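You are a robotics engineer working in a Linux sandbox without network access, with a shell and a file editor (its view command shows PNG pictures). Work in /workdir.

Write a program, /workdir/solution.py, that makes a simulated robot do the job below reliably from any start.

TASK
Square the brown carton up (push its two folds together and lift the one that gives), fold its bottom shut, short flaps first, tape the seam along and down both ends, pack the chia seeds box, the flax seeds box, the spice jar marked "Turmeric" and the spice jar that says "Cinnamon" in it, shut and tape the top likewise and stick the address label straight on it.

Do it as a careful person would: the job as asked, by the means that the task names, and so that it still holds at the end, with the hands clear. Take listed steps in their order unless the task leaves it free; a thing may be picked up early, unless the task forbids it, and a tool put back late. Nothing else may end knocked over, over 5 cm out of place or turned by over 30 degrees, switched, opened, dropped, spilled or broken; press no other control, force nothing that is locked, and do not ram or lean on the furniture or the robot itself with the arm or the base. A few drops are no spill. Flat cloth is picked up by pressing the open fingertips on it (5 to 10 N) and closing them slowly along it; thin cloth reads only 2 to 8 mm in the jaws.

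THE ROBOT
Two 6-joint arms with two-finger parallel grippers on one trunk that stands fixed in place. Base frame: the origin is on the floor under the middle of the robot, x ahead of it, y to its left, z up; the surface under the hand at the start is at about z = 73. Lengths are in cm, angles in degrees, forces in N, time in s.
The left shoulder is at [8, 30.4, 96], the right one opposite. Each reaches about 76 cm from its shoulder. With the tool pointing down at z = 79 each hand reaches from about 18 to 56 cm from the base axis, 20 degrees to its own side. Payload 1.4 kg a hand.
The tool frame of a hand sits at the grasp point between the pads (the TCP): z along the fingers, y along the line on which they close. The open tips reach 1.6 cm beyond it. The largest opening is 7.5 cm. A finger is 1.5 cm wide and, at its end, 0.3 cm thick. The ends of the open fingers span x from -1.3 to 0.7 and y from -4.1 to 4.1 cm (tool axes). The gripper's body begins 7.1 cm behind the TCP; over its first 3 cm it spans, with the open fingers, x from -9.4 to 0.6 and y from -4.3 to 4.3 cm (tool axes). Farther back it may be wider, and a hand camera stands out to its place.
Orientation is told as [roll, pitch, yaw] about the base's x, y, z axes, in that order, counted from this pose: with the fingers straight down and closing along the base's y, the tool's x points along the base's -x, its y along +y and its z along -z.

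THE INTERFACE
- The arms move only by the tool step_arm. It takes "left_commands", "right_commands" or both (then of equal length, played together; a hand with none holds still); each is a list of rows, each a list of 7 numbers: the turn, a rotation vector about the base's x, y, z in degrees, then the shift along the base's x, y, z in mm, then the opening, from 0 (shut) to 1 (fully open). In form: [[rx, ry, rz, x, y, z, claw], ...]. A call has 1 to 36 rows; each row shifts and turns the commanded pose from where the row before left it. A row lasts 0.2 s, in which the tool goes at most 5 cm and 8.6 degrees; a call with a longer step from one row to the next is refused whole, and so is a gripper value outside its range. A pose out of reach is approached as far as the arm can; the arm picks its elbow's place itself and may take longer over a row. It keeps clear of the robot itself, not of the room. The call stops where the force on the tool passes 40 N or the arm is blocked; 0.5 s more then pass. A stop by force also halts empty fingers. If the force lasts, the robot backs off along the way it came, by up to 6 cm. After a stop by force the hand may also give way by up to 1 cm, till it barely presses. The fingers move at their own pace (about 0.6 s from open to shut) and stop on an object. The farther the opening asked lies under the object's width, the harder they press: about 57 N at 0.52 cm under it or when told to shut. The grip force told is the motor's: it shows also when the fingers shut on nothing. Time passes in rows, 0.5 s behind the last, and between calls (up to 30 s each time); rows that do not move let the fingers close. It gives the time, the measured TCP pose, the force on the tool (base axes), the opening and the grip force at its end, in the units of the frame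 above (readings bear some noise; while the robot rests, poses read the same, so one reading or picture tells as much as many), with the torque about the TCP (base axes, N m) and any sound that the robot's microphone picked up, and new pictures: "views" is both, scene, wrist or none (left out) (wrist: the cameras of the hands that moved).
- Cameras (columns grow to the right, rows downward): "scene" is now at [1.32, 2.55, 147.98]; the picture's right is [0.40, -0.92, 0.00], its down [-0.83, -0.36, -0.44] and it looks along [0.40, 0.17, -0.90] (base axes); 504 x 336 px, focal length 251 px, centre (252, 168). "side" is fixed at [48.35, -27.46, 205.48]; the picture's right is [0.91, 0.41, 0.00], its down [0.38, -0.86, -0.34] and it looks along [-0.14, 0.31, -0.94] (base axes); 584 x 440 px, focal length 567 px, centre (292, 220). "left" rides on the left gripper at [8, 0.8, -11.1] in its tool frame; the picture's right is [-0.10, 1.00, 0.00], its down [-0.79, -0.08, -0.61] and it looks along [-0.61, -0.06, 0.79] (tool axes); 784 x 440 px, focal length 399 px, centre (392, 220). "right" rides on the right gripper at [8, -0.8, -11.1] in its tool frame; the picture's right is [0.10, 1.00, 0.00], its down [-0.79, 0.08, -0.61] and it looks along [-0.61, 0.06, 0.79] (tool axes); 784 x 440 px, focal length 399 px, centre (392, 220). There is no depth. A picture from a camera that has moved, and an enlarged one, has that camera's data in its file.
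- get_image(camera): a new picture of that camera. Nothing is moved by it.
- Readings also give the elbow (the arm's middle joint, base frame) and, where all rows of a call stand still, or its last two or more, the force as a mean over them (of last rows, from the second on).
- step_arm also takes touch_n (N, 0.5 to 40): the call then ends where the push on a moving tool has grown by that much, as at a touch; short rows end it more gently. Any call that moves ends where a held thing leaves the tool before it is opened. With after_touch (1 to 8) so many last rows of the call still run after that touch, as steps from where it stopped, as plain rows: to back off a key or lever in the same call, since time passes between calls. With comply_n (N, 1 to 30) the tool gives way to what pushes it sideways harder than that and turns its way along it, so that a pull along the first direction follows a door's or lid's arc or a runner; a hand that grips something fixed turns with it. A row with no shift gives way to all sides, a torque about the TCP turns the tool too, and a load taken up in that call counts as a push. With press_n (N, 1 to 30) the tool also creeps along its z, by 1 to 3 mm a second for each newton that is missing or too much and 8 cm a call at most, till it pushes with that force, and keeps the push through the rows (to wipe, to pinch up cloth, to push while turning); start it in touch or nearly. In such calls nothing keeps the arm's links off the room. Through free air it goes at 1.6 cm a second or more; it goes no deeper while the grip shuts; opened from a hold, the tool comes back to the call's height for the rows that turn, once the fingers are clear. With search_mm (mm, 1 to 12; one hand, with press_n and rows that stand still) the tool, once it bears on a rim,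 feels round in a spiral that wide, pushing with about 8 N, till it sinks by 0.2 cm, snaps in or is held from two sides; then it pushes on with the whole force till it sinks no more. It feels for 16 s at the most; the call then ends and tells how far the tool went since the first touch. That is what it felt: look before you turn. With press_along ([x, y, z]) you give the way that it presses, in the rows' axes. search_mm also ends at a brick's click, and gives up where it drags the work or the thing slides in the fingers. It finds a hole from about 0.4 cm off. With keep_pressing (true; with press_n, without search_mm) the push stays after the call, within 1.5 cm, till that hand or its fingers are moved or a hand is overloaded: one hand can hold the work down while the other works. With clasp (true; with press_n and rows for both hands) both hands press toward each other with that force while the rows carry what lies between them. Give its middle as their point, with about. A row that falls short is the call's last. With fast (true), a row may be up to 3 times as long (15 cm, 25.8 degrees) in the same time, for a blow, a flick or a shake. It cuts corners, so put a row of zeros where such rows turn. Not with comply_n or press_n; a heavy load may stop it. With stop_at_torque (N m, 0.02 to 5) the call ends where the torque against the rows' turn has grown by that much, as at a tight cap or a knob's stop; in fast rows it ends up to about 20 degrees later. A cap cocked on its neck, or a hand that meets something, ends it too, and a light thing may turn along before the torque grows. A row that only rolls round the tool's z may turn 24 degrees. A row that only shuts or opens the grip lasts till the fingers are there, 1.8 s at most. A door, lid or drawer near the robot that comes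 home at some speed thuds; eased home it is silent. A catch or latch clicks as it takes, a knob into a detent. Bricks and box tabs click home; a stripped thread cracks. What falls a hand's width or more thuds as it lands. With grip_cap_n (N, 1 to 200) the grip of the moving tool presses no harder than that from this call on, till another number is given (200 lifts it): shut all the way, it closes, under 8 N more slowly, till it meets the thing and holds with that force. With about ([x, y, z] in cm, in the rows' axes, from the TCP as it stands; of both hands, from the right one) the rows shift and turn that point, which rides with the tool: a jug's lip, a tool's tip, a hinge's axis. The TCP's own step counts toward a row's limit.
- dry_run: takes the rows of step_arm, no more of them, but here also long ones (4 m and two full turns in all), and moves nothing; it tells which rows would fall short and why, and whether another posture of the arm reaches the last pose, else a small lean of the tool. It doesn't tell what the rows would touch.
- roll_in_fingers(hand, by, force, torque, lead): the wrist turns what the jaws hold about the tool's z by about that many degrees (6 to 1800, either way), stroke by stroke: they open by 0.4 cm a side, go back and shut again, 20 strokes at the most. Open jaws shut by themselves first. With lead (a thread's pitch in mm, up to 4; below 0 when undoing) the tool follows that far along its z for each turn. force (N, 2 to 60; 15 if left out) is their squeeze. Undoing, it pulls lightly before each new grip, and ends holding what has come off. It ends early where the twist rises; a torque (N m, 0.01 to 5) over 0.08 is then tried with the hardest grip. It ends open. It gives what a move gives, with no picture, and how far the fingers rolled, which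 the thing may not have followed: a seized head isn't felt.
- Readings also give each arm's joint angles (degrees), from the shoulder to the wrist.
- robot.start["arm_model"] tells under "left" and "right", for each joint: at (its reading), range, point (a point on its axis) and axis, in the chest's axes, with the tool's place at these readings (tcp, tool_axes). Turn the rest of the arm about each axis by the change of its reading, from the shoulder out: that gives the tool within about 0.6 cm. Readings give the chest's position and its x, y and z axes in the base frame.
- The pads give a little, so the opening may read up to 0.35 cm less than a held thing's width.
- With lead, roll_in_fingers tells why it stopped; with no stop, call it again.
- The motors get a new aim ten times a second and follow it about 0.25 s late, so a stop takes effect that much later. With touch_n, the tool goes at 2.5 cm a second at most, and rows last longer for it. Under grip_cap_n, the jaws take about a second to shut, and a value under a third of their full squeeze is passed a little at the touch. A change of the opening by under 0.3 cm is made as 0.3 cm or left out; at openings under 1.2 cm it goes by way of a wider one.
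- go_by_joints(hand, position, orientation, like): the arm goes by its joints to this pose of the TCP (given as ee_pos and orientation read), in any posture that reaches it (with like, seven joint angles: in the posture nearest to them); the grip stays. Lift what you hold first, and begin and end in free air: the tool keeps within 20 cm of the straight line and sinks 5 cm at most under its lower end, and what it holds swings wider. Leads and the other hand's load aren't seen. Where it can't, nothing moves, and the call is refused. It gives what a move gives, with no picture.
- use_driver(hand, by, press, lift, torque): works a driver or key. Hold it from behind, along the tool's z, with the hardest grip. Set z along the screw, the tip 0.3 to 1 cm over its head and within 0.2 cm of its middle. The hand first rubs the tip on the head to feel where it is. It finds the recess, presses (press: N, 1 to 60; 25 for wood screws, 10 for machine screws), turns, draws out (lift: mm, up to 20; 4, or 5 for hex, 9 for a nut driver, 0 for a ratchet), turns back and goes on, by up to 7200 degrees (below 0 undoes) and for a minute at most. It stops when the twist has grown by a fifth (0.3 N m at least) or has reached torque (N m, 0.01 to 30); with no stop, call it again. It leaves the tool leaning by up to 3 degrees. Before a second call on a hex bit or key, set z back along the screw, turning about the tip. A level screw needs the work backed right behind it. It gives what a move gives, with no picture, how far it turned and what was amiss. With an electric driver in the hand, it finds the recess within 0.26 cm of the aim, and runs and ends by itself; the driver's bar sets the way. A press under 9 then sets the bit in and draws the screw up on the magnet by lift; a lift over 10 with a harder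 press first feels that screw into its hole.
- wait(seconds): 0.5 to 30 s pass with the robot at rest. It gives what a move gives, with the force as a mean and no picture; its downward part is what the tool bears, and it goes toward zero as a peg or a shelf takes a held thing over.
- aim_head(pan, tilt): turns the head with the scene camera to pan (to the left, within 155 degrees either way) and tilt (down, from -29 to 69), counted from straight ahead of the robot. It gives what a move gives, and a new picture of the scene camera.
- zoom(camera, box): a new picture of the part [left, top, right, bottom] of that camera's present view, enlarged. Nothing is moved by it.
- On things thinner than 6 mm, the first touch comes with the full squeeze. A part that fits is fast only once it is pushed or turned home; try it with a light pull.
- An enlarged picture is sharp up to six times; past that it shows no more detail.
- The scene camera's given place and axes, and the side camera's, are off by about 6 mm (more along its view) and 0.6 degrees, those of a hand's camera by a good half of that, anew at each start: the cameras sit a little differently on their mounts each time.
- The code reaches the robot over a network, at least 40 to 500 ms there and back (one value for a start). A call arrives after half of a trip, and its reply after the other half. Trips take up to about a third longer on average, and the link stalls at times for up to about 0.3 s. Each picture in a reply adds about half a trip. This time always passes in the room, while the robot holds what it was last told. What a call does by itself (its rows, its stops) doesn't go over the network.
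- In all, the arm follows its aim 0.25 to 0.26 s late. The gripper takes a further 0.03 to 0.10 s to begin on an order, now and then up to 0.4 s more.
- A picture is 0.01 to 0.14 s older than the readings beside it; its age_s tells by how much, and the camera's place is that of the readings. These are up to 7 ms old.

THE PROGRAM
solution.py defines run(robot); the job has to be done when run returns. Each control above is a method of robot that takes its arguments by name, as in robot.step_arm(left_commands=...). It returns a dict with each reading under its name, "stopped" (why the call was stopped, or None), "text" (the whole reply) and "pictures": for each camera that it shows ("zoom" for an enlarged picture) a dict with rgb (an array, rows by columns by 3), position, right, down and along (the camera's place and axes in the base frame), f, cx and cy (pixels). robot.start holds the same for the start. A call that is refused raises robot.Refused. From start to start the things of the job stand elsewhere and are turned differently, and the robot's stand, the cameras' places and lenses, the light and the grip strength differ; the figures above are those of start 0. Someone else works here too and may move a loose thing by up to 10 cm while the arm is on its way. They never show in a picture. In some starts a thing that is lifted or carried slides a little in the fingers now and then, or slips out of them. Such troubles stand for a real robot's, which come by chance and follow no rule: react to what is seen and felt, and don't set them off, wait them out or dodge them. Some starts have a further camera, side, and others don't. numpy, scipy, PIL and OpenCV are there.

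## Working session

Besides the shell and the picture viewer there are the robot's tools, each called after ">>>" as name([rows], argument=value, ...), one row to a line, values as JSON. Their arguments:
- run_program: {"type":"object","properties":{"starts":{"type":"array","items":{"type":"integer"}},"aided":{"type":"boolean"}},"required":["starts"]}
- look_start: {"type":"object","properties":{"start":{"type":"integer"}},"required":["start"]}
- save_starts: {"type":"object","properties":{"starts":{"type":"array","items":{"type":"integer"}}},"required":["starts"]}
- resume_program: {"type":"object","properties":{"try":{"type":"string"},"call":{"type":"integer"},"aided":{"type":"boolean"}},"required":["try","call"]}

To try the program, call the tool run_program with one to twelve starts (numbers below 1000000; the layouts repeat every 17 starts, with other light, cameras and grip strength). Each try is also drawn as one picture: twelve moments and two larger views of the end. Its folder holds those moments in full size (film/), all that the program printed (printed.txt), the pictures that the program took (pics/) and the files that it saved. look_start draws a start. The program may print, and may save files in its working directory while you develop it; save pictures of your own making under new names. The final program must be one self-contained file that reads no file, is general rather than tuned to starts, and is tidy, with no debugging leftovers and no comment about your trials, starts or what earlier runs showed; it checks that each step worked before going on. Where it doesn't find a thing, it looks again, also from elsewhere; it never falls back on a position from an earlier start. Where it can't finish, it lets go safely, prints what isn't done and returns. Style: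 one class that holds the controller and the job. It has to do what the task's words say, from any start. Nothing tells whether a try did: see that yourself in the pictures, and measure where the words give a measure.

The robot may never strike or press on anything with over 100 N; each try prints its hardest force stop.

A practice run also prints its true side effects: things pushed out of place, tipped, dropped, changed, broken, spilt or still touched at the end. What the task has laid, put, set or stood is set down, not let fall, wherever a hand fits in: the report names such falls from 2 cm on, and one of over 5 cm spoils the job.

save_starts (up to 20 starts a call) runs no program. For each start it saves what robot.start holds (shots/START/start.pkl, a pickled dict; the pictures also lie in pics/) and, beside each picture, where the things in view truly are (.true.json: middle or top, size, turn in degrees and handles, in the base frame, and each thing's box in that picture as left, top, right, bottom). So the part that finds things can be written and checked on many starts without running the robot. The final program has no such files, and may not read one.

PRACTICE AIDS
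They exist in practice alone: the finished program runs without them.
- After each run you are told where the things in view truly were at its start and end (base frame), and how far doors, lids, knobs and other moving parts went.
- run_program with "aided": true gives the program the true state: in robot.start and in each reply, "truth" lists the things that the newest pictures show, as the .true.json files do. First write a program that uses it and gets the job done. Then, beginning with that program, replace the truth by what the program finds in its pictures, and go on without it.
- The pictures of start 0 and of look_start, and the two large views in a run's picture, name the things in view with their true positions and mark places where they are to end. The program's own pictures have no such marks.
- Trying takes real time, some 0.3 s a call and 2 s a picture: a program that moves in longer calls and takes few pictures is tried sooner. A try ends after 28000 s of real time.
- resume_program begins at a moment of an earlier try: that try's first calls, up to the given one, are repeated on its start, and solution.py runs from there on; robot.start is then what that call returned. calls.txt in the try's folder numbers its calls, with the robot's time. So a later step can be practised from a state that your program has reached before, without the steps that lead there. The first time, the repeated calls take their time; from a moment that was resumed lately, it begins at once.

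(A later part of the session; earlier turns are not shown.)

```bash
cd /workdir; cat build
```

```text
#!/usr/bin/env python3
"""build [dev/x.py [state.pkl]]: concatenates src/ (+ dev wrapper, test file, embedded state) into solution.py"""
import sys,glob,py_compile,base64,os
os.chdir('/workdir')
s=''.join(open(f).read() for f in sorted(glob.glob('src/[a-y]_*.py')))
if len(sys.argv)>1:
    st=base64.b64encode(open(sys.argv[2],'rb').read()).decode() if len(sys.argv)>2 else None
    s+='\n\nSTATE='+repr(st)+'\n'+open('dev/wrap.py').read()+'\n'+open(sys.argv[1]).read()
else: s=''.join(l for l in s.splitlines(True) if not l.lstrip().startswith('self.note('))+open('src/z_run.py').read()
open('solution.py','w').write(s); py_compile.compile('solution.py',doraise=True)
```

```bash
cd /workdir && cat /tmp/r.py; ls runs/079_start46/film runs/079_start46 | head -60; python3 /tmp/r.py 2>&1 | head -60
```

```text
import glob,re
for f in sorted(glob.glob('runs/07[0-9]_start*/log.txt')):
    L=open(f).read().splitlines(); seqs=[]; cur=None
    for l in L:
        if l.startswith('   gun ['): cur=[]; seqs.append(cur)
        if l.startswith('   roll') and cur is not None:
            v=[float(x) for x in re.findall(r'-?\d+\.?\d*',l.split(']')[0])]; cur.append((v,'snap' in l))
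    for c in seqs:
        if len(c)>8:
            print(f[5:16],' '.join(f"{v[0]:.1f}/{v[2]:.1f}{'*' if s else ''}" for v,s in c[1:]))
runs/079_start46:
calls.txt
end.pkl
film
film.png
log.txt
pics
printed.txt
solution.py
st_0066_00looktablover.pkl
st_0126_01squaup.pkl
st_0140_02stanbottup.pkl
st_0183_03foldshorbottflap.pkl
st_0232_04foldlongbottflap.pkl
st_0292_05tapebott.pkl
st_0303_06tipover.pkl
st_0316_07stanupri.pkl
st_0338_08packchiaseedbox.pkl
st_0359_09packflaxseedbox.pkl
st_0380_10packturmjar.pkl
st_0401_11packcinnjar.pkl
st_0413_12foldshortopflap.pkl
st_0477_13foldlongtopflap.pkl
st_0538_14tapetop.pkl
st_0574_15sticlabeon.pkl
st_0588_16puttapegunback.pkl
st_0588_17takehandaway.pkl

runs/079_start46/film:
00_0s.png
01_54s.png
02_120s.png
03_249s.png
04_363s.png
05_518s.png
06_684s.png
07_804s.png
08_920s.png
09_1128s.png
10_1293s.png
11_1563s.png
070_start19 10.0/-5.3 10.0/-0.9 11.2/0.1 7.8/1.1 7.4/1.0 2.0/0.9 -8.3/1.0 -10.9/-0.8 -9.7/-0.8 -9.7/-4.7 -9.7/-5.0* -13.3/4.0
070_start22 10.0/-5.0 10.1/-0.4 10.9/0.1 7.5/1.3 7.2/1.1 1.7/1.1 -8.2/1.3 -11.2/-0.7 -9.9/-0.8 -9.9/-4.7 -9.7/-4.9* -13.8/4.1
070_start22 10.2/-5.1 10.3/-0.6 10.9/0.1 7.6/1.0 7.2/0.8 1.6/0.8 -8.4/1.1 -11.3/-0.7 -9.6/-0.7 -9.6/-4.7 -9.6/-4.9* -13.6/4.2
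070_start23 9.9/-5.4 9.8/-0.7 11.1/-0.1 7.8/1.2 7.6/1.2 2.4/1.1 -8.2/0.8 -11.0/-0.8 -9.8/-0.7 -9.8/-4.5 -9.9/-5.0* -13.2/4.0
070_start23 10.3/-5.4 10.2/-0.8* 11.4/-0.1 8.1/0.8 7.8/0.7 2.2/0.7 -7.9/0.6 -10.8/-0.8 -9.6/-0.8 -9.6/-4.8 -9.7/-4.9* -13.3/4.0
070_start24 10.0/-5.2 10.1/-0.7 11.2/0.1 7.8/1.3 7.4/1.2 2.0/1.1 -8.2/1.3 -11.3/-0.8 -10.0/-0.8 -9.9/-4.6 -9.7/-5.0* -13.6/4.1
070_start24 10.2/-5.2 10.2/-0.6* 11.5/0.0 8.0/1.0 7.7/0.9 1.9/0.9 -7.9/1.1 -10.8/-0.7 -9.7/-0.7 -9.7/-4.8 -9.7/-4.9* -13.3/4.0
070_start25 10.1/-5.0 10.2/-0.5 11.1/-0.0 7.9/1.1 7.7/0.9 2.2/0.9 -8.1/1.1 -10.9/-0.8 -9.7/-0.8 -9.7/-4.8 -9.6/-5.1* -13.2/3.9
070_start25 10.2/-5.2 10.2/-0.7 11.2/0.0 7.9/0.8 7.4/0.7 1.7/0.7 -8.5/0.8 -10.8/-0.9 -9.6/-0.7 -9.6/-4.7 -9.7/-4.8* -13.1/4.0
070_start27 10.1/-5.4 10.1/-0.6 11.2/-0.1 8.2/1.2 6.7/1.2 6.3/1.1 2.3/1.1 -7.9/1.1 -10.9/-0.8 -9.8/-0.9 -9.7/-4.8 -9.7/-5.0* -13.4/3.8
070_start27 10.0/-5.2 10.1/-0.7* 11.3/0.0 7.8/1.0 7.4/0.9 2.0/0.9 -8.1/0.8 -11.0/-0.7 -9.9/-0.7 -9.8/-4.6 -9.9/-4.7* -13.3/4.1
070_start31 9.9/-5.1 9.9/-0.7 11.2/0.1 7.8/1.5 7.5/1.5 3.0/1.6 -7.8/1.4 -11.4/-0.7 -10.6/-0.6 -10.6/-4.6 -10.5/-4.8* -13.6/4.2
070_start32 10.2/-5.2 10.1/-0.8 11.4/0.1 8.0/1.2 7.7/1.1 2.4/1.1 -7.9/1.3 -11.1/-0.8 -10.5/-0.9 -10.4/-4.8 -10.3/-4.9* -13.4/4.2
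070_start33 10.2/-5.3 10.2/-0.8 11.2/-0.2 8.2/1.3 6.9/1.3 6.5/1.1 2.4/1.1 -8.1/1.1 -10.9/-0.8 -9.8/-0.8 -9.7/-4.5 -9.7/-5.0*
070_start33 10.2/-5.3 10.2/-0.8 11.2/-0.0 8.1/1.2 7.7/1.1 2.1/1.1 -8.2/1.1 -10.9/-0.9 -9.7/-0.8 -9.7/-4.6 -9.6/-5.0* -13.4/3.8
070_start33 10.2/-5.2 10.3/-0.8* 11.2/-0.1 8.0/0.9 7.7/0.8 1.9/0.8 -8.2/0.8 -11.2/-0.9 -9.7/-0.8 -9.7/-4.8 -9.7/-4.8* -13.3/3.9
079_start34 9.8/-5.2 9.8/-0.7 11.0/0.2 7.6/1.2 7.2/1.1 2.0/1.0 -8.3/0.9 -11.1/-0.7 -10.0/-0.8 -10.0/-4.6 -9.7/-4.9* -13.4/4.2
079_start36 9.9/-4.9 10.0/-0.5 11.3/0.1 7.8/1.2 7.6/1.0 2.5/1.0 -7.8/1.0 -10.7/-0.7 -9.7/-0.8 -9.7/-4.7 -9.6/-5.1* -13.2/4.0
079_start36 10.0/-5.2* 10.1/-0.7 11.4/-0.0 8.0/1.0 7.6/0.8 2.2/0.8 -7.8/0.9 -10.8/-0.7 -9.8/-0.7 -9.8/-4.7 -9.8/-4.8* -13.3/4.0
079_start37 10.0/-5.3 9.8/-0.2 11.3/-0.1 7.7/1.2 7.5/1.1 2.8/1.1 -7.8/1.1 -11.0/-1.0 -9.6/-0.8 -9.6/-4.7 -9.1/-5.1* -13.4/3.9
079_start38 10.1/-5.3 10.1/-0.7 11.2/-0.1 7.8/1.2 7.5/1.1 2.4/1.1 -11.1/-0.8 -10.2/-0.9 -10.2/-4.7 -10.2/-5.1* -13.3/4.0
079_start38 10.3/-5.6 10.3/-1.2* 11.4/-0.1 8.3/0.9 7.0/0.9 6.6/0.8 2.1/0.8 -7.9/0.9 -11.1/-1.3 -10.0/-1.1 -9.9/-5.1* -9.9/-5.2*
079_start45 9.9/-5.4 9.9/-0.8 11.3/-0.1 7.7/1.3 7.4/1.2 2.2/1.2 -8.0/1.1 -11.0/-1.0 -9.0/-0.7 -9.0/-4.4 -8.7/-5.0* -13.4/3.9
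079_start46 10.0/-5.2 10.0/-0.7 11.1/0.2 8.0/1.4 6.7/1.4 6.5/1.2 2.4/1.2 -7.9/1.2 -10.9/-0.7 -10.2/-0.8 -9.9/-4.8 -9.9/-5.0* -13.4/4.2
079_start46 10.1/-5.2 10.1/-0.6* 11.3/0.1 8.0/1.1 7.6/0.9 2.2/0.9 -7.9/0.9 -10.8/-0.7 -10.0/-0.7 -9.9/-4.7 -10.0/-4.8* -13.2/4.3
079_start47 10.1/-5.5 10.1/-0.9 11.3/0.1 8.0/1.0 7.6/0.9 2.2/0.9 -8.2/0.8 -10.9/-0.9 -9.8/-1.0 -9.8/-4.9 -9.7/-5.1* -13.3/3.9
079_start47 10.3/-5.3 10.3/-0.6* 11.3/-0.1 8.1/1.0 7.7/0.9 2.1/0.9 -7.9/1.0 -11.0/-1.1 -9.8/-1.2 -9.7/-5.2* -9.8/-5.1* -13.5/3.7
079_start48 9.8/-5.1 9.8/-0.5 11.0/0.2 7.8/1.8 7.6/1.7 2.9/1.7 -8.0/1.3 -11.5/-0.8 -10.7/-0.9 -10.8/-4.6 -10.6/-4.7* -13.5/4.1
079_start49 10.3/-5.0 10.2/-0.6 11.4/0.3 8.3/1.3 7.1/1.3 6.7/1.2 2.5/1.2 -7.9/1.4 -10.9/-0.5 -10.0/-0.7 -10.0/-4.4 -10.0/-4.7* -13.2/4.3
079_start50 10.0/-5.3 10.0/-0.8 11.1/0.0 7.7/1.3 7.4/1.2 2.1/1.1 -8.3/1.1 -11.1/-0.8 -10.2/-1.0 -10.1/-4.8 -10.1/-5.0* -13.6/4.0
079_start50 10.3/-5.4 10.3/-0.9* 11.3/-0.2 8.0/0.9 7.6/0.8 1.9/0.8 -8.1/0.9 -11.3/-0.9 -9.8/-0.9 -9.8/-4.7 -9.7/-4.9* -13.6/3.9
```

```bash
cd /workdir && cat src/d_capture.py src/c_control.py
```

```text
    def photo(self, points, scale=3):
        """An enlarged picture of the head camera that shows the points, put together from tiles of equal exposure."""
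        size = np.array(self.head['rgb'].shape[1::-1])
        tile, overlap = size // scale, 3
        pixels = project(self.head, points)
        low, high = np.clip(pixels.min(0), 0, size), np.clip(pixels.max(0), 0, size)
        counts = np.maximum(np.ceil((high - low - overlap) / (tile - overlap)), 1).astype(int)
        extent = np.minimum(counts * (tile - overlap) + overlap, size)
        origin = np.clip((low + high - extent) / 2, 0, size - extent).astype(int)
        image = np.full((*(extent[::-1] * scale), 3), np.nan, np.float32)
        for index in itertools.product(*map(range, counts)):
            corner = np.minimum(index * (tile - overlap), extent - tile)
            part = self.call('zoom', camera='scene', box=np.r_[origin + corner, origin + corner + tile].tolist())
            part = cv2.resize(part['pictures']['zoom']['rgb'], tuple(tile * scale)).astype(np.float32)
            (left, top), (right, bottom) = corner * scale, (corner + tile) * scale
            window = image[top:bottom, left:right]
            shared = (window.max(-1) < 245) & (part.max(-1) < 245)
            window[:] = part * window[shared].sum(0) / part[shared].sum(0) if shared.sum() > 50 else part
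        image *= min(1.6, 235 / np.percentile(image, 99.5))
        picture = dict(self.head, rgb=image.clip(0, 255).astype(np.uint8), f=self.head['f'] * scale,
                       cx=(self.head['cx'] - origin[0]) * scale, cy=(self.head['cy'] - origin[1]) * scale)
        return seen_from(picture, camera_pose(picture) @ self.head_error)

    def overview(self):
        return self.photo(corners(box(np.eye(4), (17, -78, TABLE), (72, 58, TABLE + 4))))

    def hand_picture(self, hand):
        """A picture from a hand's camera that knows where it was truly taken and what hides things in it."""
        picture = self.call('get_image', camera=hand)['pictures'][hand]
        frame = self.hand_pose(hand)
        centres, radii = hand_balls(self.width(hand))
        eye = frame @ self.mount_error[hand] @ np.linalg.inv(self.read_pose(hand)) @ camera_pose(picture)
        return dict(seen_from(picture, eye), balls=(apply(frame, centres[:30]), radii[:30] + .25))

    def tour(self, hand, target, count):
        """Takes a hand through many different postures in which its camera sees the table around a point, pausing in each."""
        n = 6000
        along = unit(self.random.uniform((-.1, -1.2, -1), (1.3, 1.2, -1), (n, 3)))
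        tips = target + self.random.uniform((-20, -16, 14), (8, 16, 27), (n, 3))
        frames = tool(along, self.random.normal(size=(n, 3)) * (1, 1, 0), tips)
        eye, gaze = apply(frames, (8, 0, -11)), frames[:, :3, :3] @ unit((-.45, 0, .9))
        spot = eye + gaze * ((TABLE - eye[:, 2]) / np.minimum(gaze[:, 2], -.1))[:, None]
        frames = frames[(gaze[:, 2] < -.68) & (np.linalg.norm(spot - target, axis=1) < 10) & (eye[:, 2] > 94)]
        angles, margin = self.solve(hand, frames)
        angles = angles[(margin > 8) & (angles[:, 1] > -35) & (angles[:, 2] < 145)]
        angles = angles[self.clearance(hand, angles, self.obstacles()) > 3.5]
        if not len(angles):
            raise Trouble(f'found no place from which the {hand} hand can look')
        chosen = [0]
        while len(chosen) < count:
            apart = np.linalg.norm((angles[:, None] - angles[chosen]) * (1, 1, 1, 1, 1, .5), axis=-1)
            chosen.append(int(apart.min(1).argmax()))
        while chosen:
            nearest = min(chosen, key=lambda k: abs(angles[k] - self.aimed_angles(hand)).max())
            chosen.remove(nearest)
            self.travel(hand, self.pose_at(hand, angles[nearest]), FULL_OPENING, hold=2)
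            yield
        self.park(hand)

    def hand_views(self, hand, target):
        return [dict(self.call('get_image', camera=hand)['pictures'][hand], hand=hand, read=self.read_pose(hand))
                for _ in self.tour(hand, target, 8)]

    def search(self, find, picture, target):
        """Finds a thing in the head's picture or, failing that, in pictures that a hand takes around a point."""
        try:
            return find(picture)
        except Trouble as error:
            trouble, wood = error, self.wood
        hand = 'left' if target[1] > -18 else 'right'
        for _ in () if self.load[hand] else self.tour(hand, target, 6):
            with contextlib.suppress(Trouble):
                picture = self.hand_picture(hand)
                self.take_tone_of_wood(picture)
                find(picture)
                trouble = None
                break
        self.wood = wood
        self.park(hand)
        if trouble:
            raise trouble

class CartonPacker:
    """Controls the two arms and does the job."""

    def __init__(self, robot):
        self.robot = robot
        self.reading = robot.start
        self.random = np.random.default_rng(0)
        self.heard = ''
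        self.whim = 0  # how far choices may stray from the best, so that a second try differs from the first
        # What the calibration finds: the joints' offsets and give under load, and how bases and cameras sit.
        self.errors = {hand: np.zeros(10) for hand in SIDE}
        self.base_error = {hand: np.eye(4) for hand in SIDE}
        self.mount_error = {hand: np.eye(4) for hand in SIDE}
        self.head_error = np.eye(4)
        self.head = None
        # What each arm was last told: as the controller knows it, and as pose and wrench in the room.
        self.told = {hand: self.read_pose(hand) for hand in SIDE}
        self.aim = {hand: (self.hand_pose(hand), np.zeros(6)) for hand in SIDE}
        self.opening = {hand: self.reading[hand + '_gripper_width'] for hand in SIDE}
        self.load = {hand: None for hand in SIDE}
        # Obstacles by name, each a list of boxes.
        self.solids = {
            'table': [box(np.eye(4), (10, -120, 50), (150, 120, TABLE))],
            'robot': [box(np.eye(4), (-30, -43, 80), (17.3, 43, 89.5)), box(np.eye(4), (-14, -5, 88), (0, 5, 145)),
                      box(np.eye(4), (-14, -11, 139), (7, 11, 160))],
            'room': [box(np.eye(4), (-30, 68, 50), (150, 120, 200)), box(np.eye(4), (80, -120, 50), (150, 120, 200))],
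            'unknown': [box(np.eye(4), (10, -120, 50), (150, 120, 83)), box(np.eye(4), (62, -12, 50), (99, 60, 105))]}
        self.carton = None
        self.things = {}
        self.wood = None
        self.table_edge = None
        self.gun_home = self.gun_rest = None
        self.label_plan = None
        self.packed = {}

    # ------------------------------------------------------------ readings and kinematics

    def call(self, name, **arguments):
        reply = getattr(self.robot, name)(**arguments)
        if 'left_ee_pos' in reply:
            self.reading = reply
        self.heard += ''.join(line for line in reply['text'].splitlines() if line.startswith('heard'))
        return reply

    def read_pose(self, hand):
        rotation = Rotation.from_euler('xyz', self.reading[hand + '_orientation'], degrees=True).as_matrix()
        return pose(rotation @ DOWN, self.reading[hand + '_ee_pos'])

    @staticmethod
    def joint_error(hand, angles, errors):
        return errors[:6] + np.r_[0, errors[6:10], 0] * own_weight(hand, angles)

    def hand_angles(self, hand):
        angles = inverse(hand, self.read_pose(hand))[0]
        return angles + self.joint_error(hand, angles, self.errors[hand])

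    def pose_at(self, hand, angles):
        return self.base_error[hand] @ forward(hand, angles)[0]

    def hand_pose(self, hand):
        """Where the hand truly is."""
        return self.pose_at(hand, self.hand_angles(hand))

    def fingertip(self, hand):
        return apply(self.hand_pose(hand), TIP * Z)

    def width(self, hand):
        return self.reading[hand + '_gripper_width']

    def solve(self, hand, frames):
        """True joint angles for poses, and their margin to the limits and to full stretch in degrees."""
        angles, slack = inverse(hand, np.linalg.inv(self.base_error[hand]) @ frames)
        read = angles - self.errors[hand][:6]
        margin = np.minimum(read - LOWER - (0, 0, 0, 0, 6, 0), UPPER - (0, 0, 0, 0, 6, 0) - read).min(-1)
        return angles, np.minimum(margin, 8 * slack)

    def aimed_angles(self, hand):
        return self.solve(hand, self.aim[hand][0])[0]

    # ------------------------------------------------------------ keeping clear

    def balls(self, hand, angles=None, opening=None):
        angles = self.aimed_angles(hand) if angles is None else angles
        opening = self.opening[hand] if opening is None else opening
        load = self.load[hand]['balls'] if self.load[hand] else np.zeros((0, 4))
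        centres, radii = arm_balls(hand, angles, opening, load)
        return apply(self.base_error[hand], centres), radii

    def obstacles(self, without=()):
        solids = dict(self.solids)
        if self.carton and 'carton' not in without:
            solids.update({name: [panel] for name, panel in carton_panels(self.carton).items()})
            solids['packed'] = [goods_solid(name in JARS, self.carton['frame'] @ place) for name, place in self.packed.items()]
        return [solid for name, group in solids.items() if name not in without for solid in group]

    def clearance(self, hand, angles, obstacles, opening=None, tips=0, other=None):
        """The room around an arm in each posture; so many balls from each fingertip up do not count.

        other holds the other arm's balls, as it stands if left out; () leaves that arm out.
        """
        centres, radii = self.balls(hand, angles, opening)
        centres, radii = centres[..., 2 * tips:, :], radii[2 * tips:]
        room = np.full(centres.shape[:-2], 9.)
        flat = centres.reshape(-1, 3)
        low, high = flat.min(0) - 9, flat.max(0) + 9
        for solid in obstacles:
            extent = corners(solid).reshape(-1, 3)
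            if (extent.max(0) > low).all() and (extent.min(0) < high).all():
                room = np.minimum(room, (box_distance(centres[..., :-2, :], solid) - radii[:-2]).min(-1))
        other = self.along(OTHER[hand], self.aim[OTHER[hand]][0]) if other is None else other
        own = (centres[..., -4:, :], radii[-4:] - .5)
        pairs = [(centres[..., :-13, :], radii[:-13], *own)] + ([(centres, widened(radii), *other)] if other else [])
        for mine, my_radii, theirs, their_radii in pairs:
            square = ((mine**2).sum(-1)[..., :, None] + (theirs**2).sum(-1)[..., None, :]
                      - 2 * mine @ np.swapaxes(theirs, -1, -2))
            gaps = np.sqrt(np.maximum(square, 0)) - my_radii[:, None] - their_radii
            room = np.minimum(room, gaps.min((-1, -2)) - .5)
        return room

    def rate(self, hand, candidates, obstacles, **options):
        """How comfortably the arm passes each row of poses: below 0 it cannot, 1 is ample."""
        angles, margin = self.solve(hand, candidates)
        jump = abs(np.diff(angles, axis=1)).max((1, 2), initial=0)
        rating = np.minimum(np.minimum((margin.min(1) - 1) / 8, (100 - jump) / 20), 1.)
        hopeful = np.flatnonzero(rating > -.5)
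        for part in np.array_split(hopeful, len(hopeful) * candidates.shape[1] // 1500 + 1):
            if len(part):
                room = self.clearance(hand, angles[part], obstacles, **options).min(1)
                rating[part] = np.minimum(rating[part], room / 1.2)
        return rating

    def permitted(self, ways):
        """Whether the controller, which has its own measure of the robot's bulk, would let hands follow ways."""
        rows, lead_in, length = {}, 8, max(map(len, ways.values()))
        for hand, way in ways.items():
            frames = self.commands(hand, [with_wrench(waypoint) for waypoint in (*way, *[way[-1]] * (length - len(way)))])
            approach = forward(hand, np.linspace(*inverse(hand, np.array([self.told[hand], frames[0]]))[0], lead_in))[0]
            rows[hand + '_commands'] = [[*row, .5] for row in steps_between(np.concatenate([approach, frames])).tolist()]
        short = re.findall(r'fall short: row ([\d, ]+)', self.call('dry_run', **rows)['text'])
        return all(int(numbers.split()[-1]) < lead_in for numbers in short)

    def best(self, what, rating, cost=0, ways_of=None):
        """The index of the best of the rated ways to do something; ways_of gives the hands' ways for a dry run."""
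        merit, rating = rating - cost + self.whim * self.random.uniform(size=len(rating)), rating.copy()
        for _ in range(40):
            if rating.max() <= -.15:
                break
            index = int(np.argmax(np.where(rating > min(.2, rating.max() - .05), merit, -np.inf)))
            if ways_of is None or self.permitted(ways_of(index)):
                return index
            rating[index] = -1
        raise Trouble('found no way to ' + what)

    def best_plan(self, what, plans):
        return plans[self.best(what, *np.array([(plan['rating'], plan['cost']) for plan in plans]).T)]

    def choose(self, what, hand, candidates, obstacles, cost=0, ways_of=None, **options):
        return candidates[self.best(what, self.rate(hand, candidates, obstacles, **options), cost, ways_of)]

    def along(self, hand, frames, opening=None):
        """An arm's balls at each of some poses."""
        centres, radii = self.balls(hand, self.solve(hand, frames)[0], opening)
        return centres, widened(radii)

    def plan(self, hand, start, goal, obstacles):
        """Joint angles at the corners of a free way (two trees of postures grown towards each other)."""
        weights = np.array([.7, .7, .6, .4, .35, .25])
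        ends = np.array([start, goal])
        end_room = self.clearance(hand, ends, obstacles) - .25

        def free(a, b):
            steps = int(np.linalg.norm((b - a) * weights) / 1.2) + 2
            way = a + (b - a) * np.linspace(0, 1, steps)[:, None]
            from_ends = np.linalg.norm((way[:, None] - ends) * weights, axis=-1)
            needed = np.minimum((end_room + .12 * np.maximum(from_ends - 2, 0)).min(1), 2.5)
            return (self.clearance(hand, way, obstacles) >= needed).all()

        way = [start, goal] if free(start, goal) else None
        trees = [[[start]], [[goal]]]
        low, high = LOWER + self.errors[hand][:6] + 8, UPPER + self.errors[hand][:6] - 8
        for attempt in range(1500):
            if way:
                break
            grown, met = trees[attempt % 2], trees[1 - attempt % 2]
            spread = self.random.uniform(8, 50)
            wish = start + (goal - start) * self.random.uniform() + self.random.normal(0, spread, 6) + (0, -10, 0, 0, 0, 0)
            wish = np.clip(wish, low + (0, 0, 15, 0, 8, 0), high - (0, 0, 0, 0, 8, 0))
            branch = min(grown, key=lambda b: np.linalg.norm((b[-1] - wish) * weights))
            wish = branch[-1] + (wish - branch[-1]) * min(1, 35 / np.linalg.norm((wish - branch[-1]) * weights))
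            if free(branch[-1], wish):
                grown.append(branch + [wish])
                for twig in sorted(met, key=lambda b: np.linalg.norm((b[-1] - wish) * weights))[:2]:
                    if free(wish, twig[-1]):
                        way = (grown[-1] + twig[::-1])[::-1 if attempt % 2 else 1]
                        break
        if not way:
            raise Trouble(f'found no free way for the {hand} arm')
        for _ in range(12 if len(way) > 2 else 0):
            a, b = np.sort(self.random.uniform(-.5, len(way) - .5, 2)).clip(0, len(way) - 1)
            first, last = (way[int(t)] + (way[math.ceil(t)] - way[int(t)]) * (t % 1) for t in (a, b))
            if math.ceil(b) - int(a) > 1 and free(first, last):
                way = way[:math.ceil(a)] + [first, last] + way[int(b) + 1:]
        return way

    # ------------------------------------------------------------ moving

    def follow(self, ways, step=2., hold=1, openings=None, **options):
        """Leads hands through waypoints, each a pose or (pose, wrench that the hand exerts about its TCP).

        The joints are soft, so a wrench is made by aiming each joint as far beyond its place as it will give.
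        """
        traces = {hand: [self.aim[hand]] for hand in ways}
        for waypoints in zip(*ways.values()):
            legs, count = {}, 1
            for hand, waypoint in zip(ways, waypoints):
                first, pushed = traces[hand][-1]
                last, push = with_wrench(waypoint)
                turned, moved = between(first, last), last[:3, 3] - first[:3, 3]
                legs[hand] = first, pushed, turned, moved, push - pushed
                effort = np.linalg.norm((push - pushed) * (1, 1, 1, .05, .05, .05))
                count = max(count, math.ceil(np.linalg.norm(moved) / step + effort / 2.5 - 1e-6),
                            math.ceil(np.linalg.norm(turned) / min(7, 3 + 2 * step) + effort / 5 - 1e-6))
            for hand, (first, pushed, turned, moved, more) in legs.items():
                traces[hand] += [(pose(spin(turned * t) @ first[:3, :3], first[:3, 3] + moved * t), pushed + more * t)
                                 for t in np.arange(1, count + 1) / count]
        self.opening.update(openings or {})
        targets = {hand: self.commands(hand, trace[1:] + trace[-1:] * hold) for hand, trace in traces.items()}
        reply = self.send(targets, options)
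        self.aim.update({hand: trace[-1] for hand, trace in traces.items()})
        return reply

    def commands(self, hand, trace):
        """The poses to tell the controller so that the hand takes the poses and exerts the wrenches."""
        frames, wrenches = np.array([t[0] for t in trace]), np.array([t[1] for t in trace])
        angles, margin = self.solve(hand, frames)
        if margin.min() < -10:
            raise Trouble(f'the {hand} arm cannot reach that far')
        if self.load[hand]:
            lift = self.load[hand]['weight'] * Z
            wrenches[:, :3] += lift
            wrenches[:, 3:] += np.cross(frames[:, :3, :3] @ self.load[hand]['centre'], lift)
        angles = angles + joint_torques(hand, angles, wrenches) / STIFFNESS \
            - self.joint_error(hand, angles, self.errors[hand])
        return forward(hand, np.clip(angles, LOWER + (.5, .5, 16, .5, 2, .5), UPPER - (.5, .5, .5, .5, 2, .5)))[0]

    def send(self, targets, options):
        """Turns the poses into rows and plays them."""
        moves = {hand: steps_between(np.array([self.told[hand], *frames])) for hand, frames in targets.items()}
        splits = np.max([np.maximum(np.linalg.norm(move[:, :3], axis=1) / 8.4, np.linalg.norm(move[:, 3:], axis=1) / 49)
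                         for move in moves.values()], 0).astype(int) + 1
        rows = {hand: [[*row, min(1., self.opening[hand] / FULL_OPENING)]
                       for row in np.repeat(move / splits[:, None], splits, 0).round(5).tolist()]
                for hand, move in moves.items()}
        total = int(splits.sum())
        for part in np.array_split(np.arange(total), math.ceil(total / 36)):
            reply = self.call('step_arm', **{hand + '_commands': rows[hand][part[0]:part[-1] + 1] for hand in rows},
                              **options)
            if reply['stopped'] or 'out of reach' in reply['text']:
                for hand in rows:
                    self.stay(hand)
                raise Trouble('an arm was stopped: ' + str(reply['stopped'] or 'out of reach'))
        self.told.update({hand: frames[-1] for hand, frames in targets.items()})
        return reply

    def stay(self, hand):
        """Tells a stopped arm to stay where it is, so that its aim is known again."""
        self.told[hand], self.aim[hand] = self.read_pose(hand), (self.hand_pose(hand), np.zeros(6))
        with contextlib.suppress(self.robot.Refused):
            self.call('go_by_joints', hand=hand, position=self.reading[hand + '_ee_pos'],
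                      orientation=self.reading[hand + '_orientation'], like=self.reading[hand + '_joint angles'])

    def move(self, hand, *waypoints, opening=None, **options):
        return self.follow({hand: waypoints}, openings=None if opening is None else {hand: opening}, **options)

    def grip(self, hand, opening, hold=3, **options):
        return self.move(hand, self.aim[hand], opening=opening, hold=hold, **options)

    def steer(self, hand, frames, step=1.):
        """Leads a hand through poses, the first in free air, and makes up at each for its lag. Returns that correction."""
        correction = np.eye(4)
        for frame, limit in zip(frames, itertools.chain([3], itertools.repeat(1.4))):
            self.move(hand, frame @ correction, step=step, hold=2)
            lag = np.linalg.inv(self.hand_pose(hand)) @ frame
            self.note('steer', frame[:3, :3] @ lag[:3, 3], between(self.hand_pose(hand), frame))
            if np.linalg.norm(apply(lag, TIP * Z) - TIP * Z) > limit:
                raise Trouble(f'something is in the way of the {hand} hand')
            correction = correction @ lag
        return correction

    def travel(self, hand, goal, opening=None, without=(), **options):
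        """Takes a hand to a pose round all that is in its way."""
        if opening is not None and abs(opening - self.opening[hand]) > .05:
            self.grip(hand, opening, hold=1)
        angles = self.solve(hand, goal)[0]
        way = self.plan(hand, self.aimed_angles(hand), angles, self.obstacles(without))
        frames = []
        for a, b in zip(way, way[1:]):
            fine = self.pose_at(hand, a + (b - a) * np.linspace(0, 1, 12)[:, None])
            count = max(np.linalg.norm(np.diff(fine[:, :3, 3], axis=0), axis=1).sum() / 3.4,
                        np.linalg.norm(between(fine[:-1], fine[1:]), axis=1).sum() / 6, abs(b - a).max() / 7)
            if count > .01:
                speeds = np.r_[.5, np.ones(math.ceil(count) - 1), .5]
                frames += list(self.pose_at(hand, a + (b - a) * (np.cumsum(speeds) / speeds.sum())[:, None]))
        return self.move(hand, *frames, goal, step=4.5, **options)

    def park(self, *hands):
        for hand in hands or SIDE:
            goal = standing(20, 55 * SIDE[hand], 60 * SIDE[hand], 100) @ pose(DOWN)
            if not np.allclose(goal, self.aim[hand][0], atol=.01):
                self.travel(hand, goal, hold=0)
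```

```bash
cd /workdir && cat > /tmp/e.py <<'EOF'
from tools.ed import sub
sub('src/j_tape.py', "ROLLER_END, ROLLER_RADIUS, -5.3", "ROLLER_END, ROLLER_RADIUS, -4.5")
EOF
PYTHONPATH=. python3 /tmp/e.py; grep -n "low" src/j_tape.py | head; cat > dev/all2.py <<'EOF'
class Dev2(Dev):
    def tape_shut(s):
        was = s.carton.get('taped')
        super().tape_shut()
        try:
            top = carton_top(s.carton)
            peek(s, 'right', apply(top, (LENGTH / 2, 0, -4)), top[:3, 0] + .8 * Z, 19)
            keep('wall%d' % bool(s.packed), dict(s.hand_picture('right'), top=top, balls=None))
            s.park('right')
        except Trouble as e: print('peek failed', e)
def run(robot):
    import sys
    out = sys.stdout; sys.stdout = open('log.txt', 'w', buffering=1)
    b = Dev2(robot)
    try: b.do_job(); b.park(); keep('end', b.look(carton_top(b.carton)[None, :3, 3], 5))
    except Exception: traceback.print_exc(file=sys.stdout)
    sys.stdout = out; L = open('log.txt').read().splitlines()
    print(*[l[:110] for l in L if 'TROUBLE' in l][:4], L[-1][:110], sep='\n')
EOF
cat dev/allm.py; cat tools/mock3.py | head -80
```

```text
65:        self.follow(ways, **{'step': .6, 'hold': 2, **options})
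84:        end, on, low = ROLLER_END, ROLLER_RADIUS, -4.5
85:        up = [(end + 2, low, 5, 0, 0), (end, low, 5, 0, 0), (end, low, 5, -5, 0), (end, -.4, 5, -5, 0)]
89:                (-end, -1.2, -58, 0, 0), (-end, -1.2, -58, 5, 0), (-end, low, -58, 5, 0)]
90:        cut = [(-end, low, tilt, 5, 0) for tilt in (-38, -31, -24, -17)]
91:        away = [(-end - 3, low + 1, -38, 0, 0), (-end - 3, 4, -38, 0, 0)]
def run(robot):
    b = Dev(robot); b.do_job()
"""runs a dev function against a robot that only follows its commands; vision is replaced by the stored overview"""
import sys; sys.path.insert(0,'/workdir')
from S import *
class M:
    def __init__(s,start):
        s.st=pickle.load(open(f'/workdir/shots/{start}/start.pkl','rb')); s.t=0
        s.P={h:(np.array(s.st[h+'_ee_pos']),Rotation.from_euler('xyz',s.st[h+'_orientation'],degrees=True).as_matrix()@DOWN) for h in SIDE}; s.w={'left':7.49,'right':7.49}; s.start=s.rep()
    def rep(s):
        p=s.st['pictures']; r={'stopped':None,'text':'','truth':[],'clock':s.t,'pictures':dict(p,zoom=p['scene'])}
        for h,(p,R) in s.P.items(): r.update({h+'_ee_pos':p,h+'_orientation':Rotation.from_matrix(R@DOWN).as_euler('xyz',degrees=True),h+'_contact_force':[0,0,0],h+'_ft_torque':[0,0,0],h+'_gripper_width':s.w[h]})
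        return r
    def step_arm(s,**k):
        for h in s.P:
            rows=k.get(h+'_commands',[]); assert len(rows)<=36
            for r in rows:
                assert np.linalg.norm(r[:3])<8.6 and np.linalg.norm(r[3:6])<50
                p,R=s.P[h]; s.P[h]=(p+np.array(r[3:6])/10,Rotation.from_rotvec(r[:3],degrees=True).as_matrix()@R); s.w[h]=7.49*r[6]
        s.t+=.8+.2*max(len(k.get(h+'_commands',[])) for h in SIDE); return s.rep()
    def __getattr__(s,n): return lambda **k:s.rep()
class Mock(Dev):
    def __init__(s,start):
        super().__init__(M(start)); s.s=start
        f=f'/tmp/mock{start}.pkl'
        if not os.path.exists(f):
            o=latest(start,'overview'); s.head=o; s.park(); s.take_tone_of_wood(o); s.find_furniture(o); super().find_flat_carton(o); super().find_gun(o)
            for n in THINGS: super().find_thing(n,o)
            del s.solids['unknown']; d={k:v for k,v in s.__dict__.items() if k in('solids','things','carton','wood','table_edge')}; d['head']=dict(o,rgb=o['rgb'][:9,:9],fields={}); pickle.dump(d,open(f,'wb'))
        else: s.park()
        s.__dict__.update(pickle.load(open(f,'rb')))
    def survey(s): pass
    def mark(s,tag): pass
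    def mine(s,*a): pass
    def tell(s,*a,**k): pass
    def note(s,*a):
        if s.verbose: super().note(*a)
    def overview(s): return {}
    def take_flap(s,hand,way,gap): s.travel(hand,way[0],gap); s.move(hand,way[1]); s.grip(hand,.3)
    def snap(s,*a): pass
    def look(s,*a,**k): return {}
    def find_flat_carton(s,p): pass
    def find_gun(s,p): pass
    def find_thing(s,*a): pass
    def check_carton(s,*a,**k): s.park()
    def feel_for_strip(s,e,o): s.move('left',e); return e
if os.path.exists('/workdir/dev/mockmore.py'): exec(open('/workdir/dev/mockmore.py').read())
if __name__=='__main__':
    src=open(sys.argv[1]).read().replace('Dev(robot)','robot').replace('b.verbose = True','b.verbose = VERB'); VERB=len(sys.argv)==3; exec(src)
    for st in map(int,sys.argv[2:]):
        b=Mock(st); t=time.time()
        try: run(b); print(st,'mock ok t=%.0f cpu=%.0f'%(b.robot.t,time.time()-t))
        except Trouble as e: print(st,'TROUBLE',e,[f.name for f in traceback.extract_tb(sys.exc_info()[2])[2:]])
```

```bash
cd /workdir && ./build dev/allm.py && timeout 300 python3 tools/mock3.py dev/allm.py 0 3 2>&1 | tail -5; ./build dev/all2.py && echo built
```

```text
The carton is packed, taped and labelled.
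0 mock ok t=1203 cpu=23
The carton is packed, taped and labelled.
3 mock ok t=1195 cpu=19
built
```

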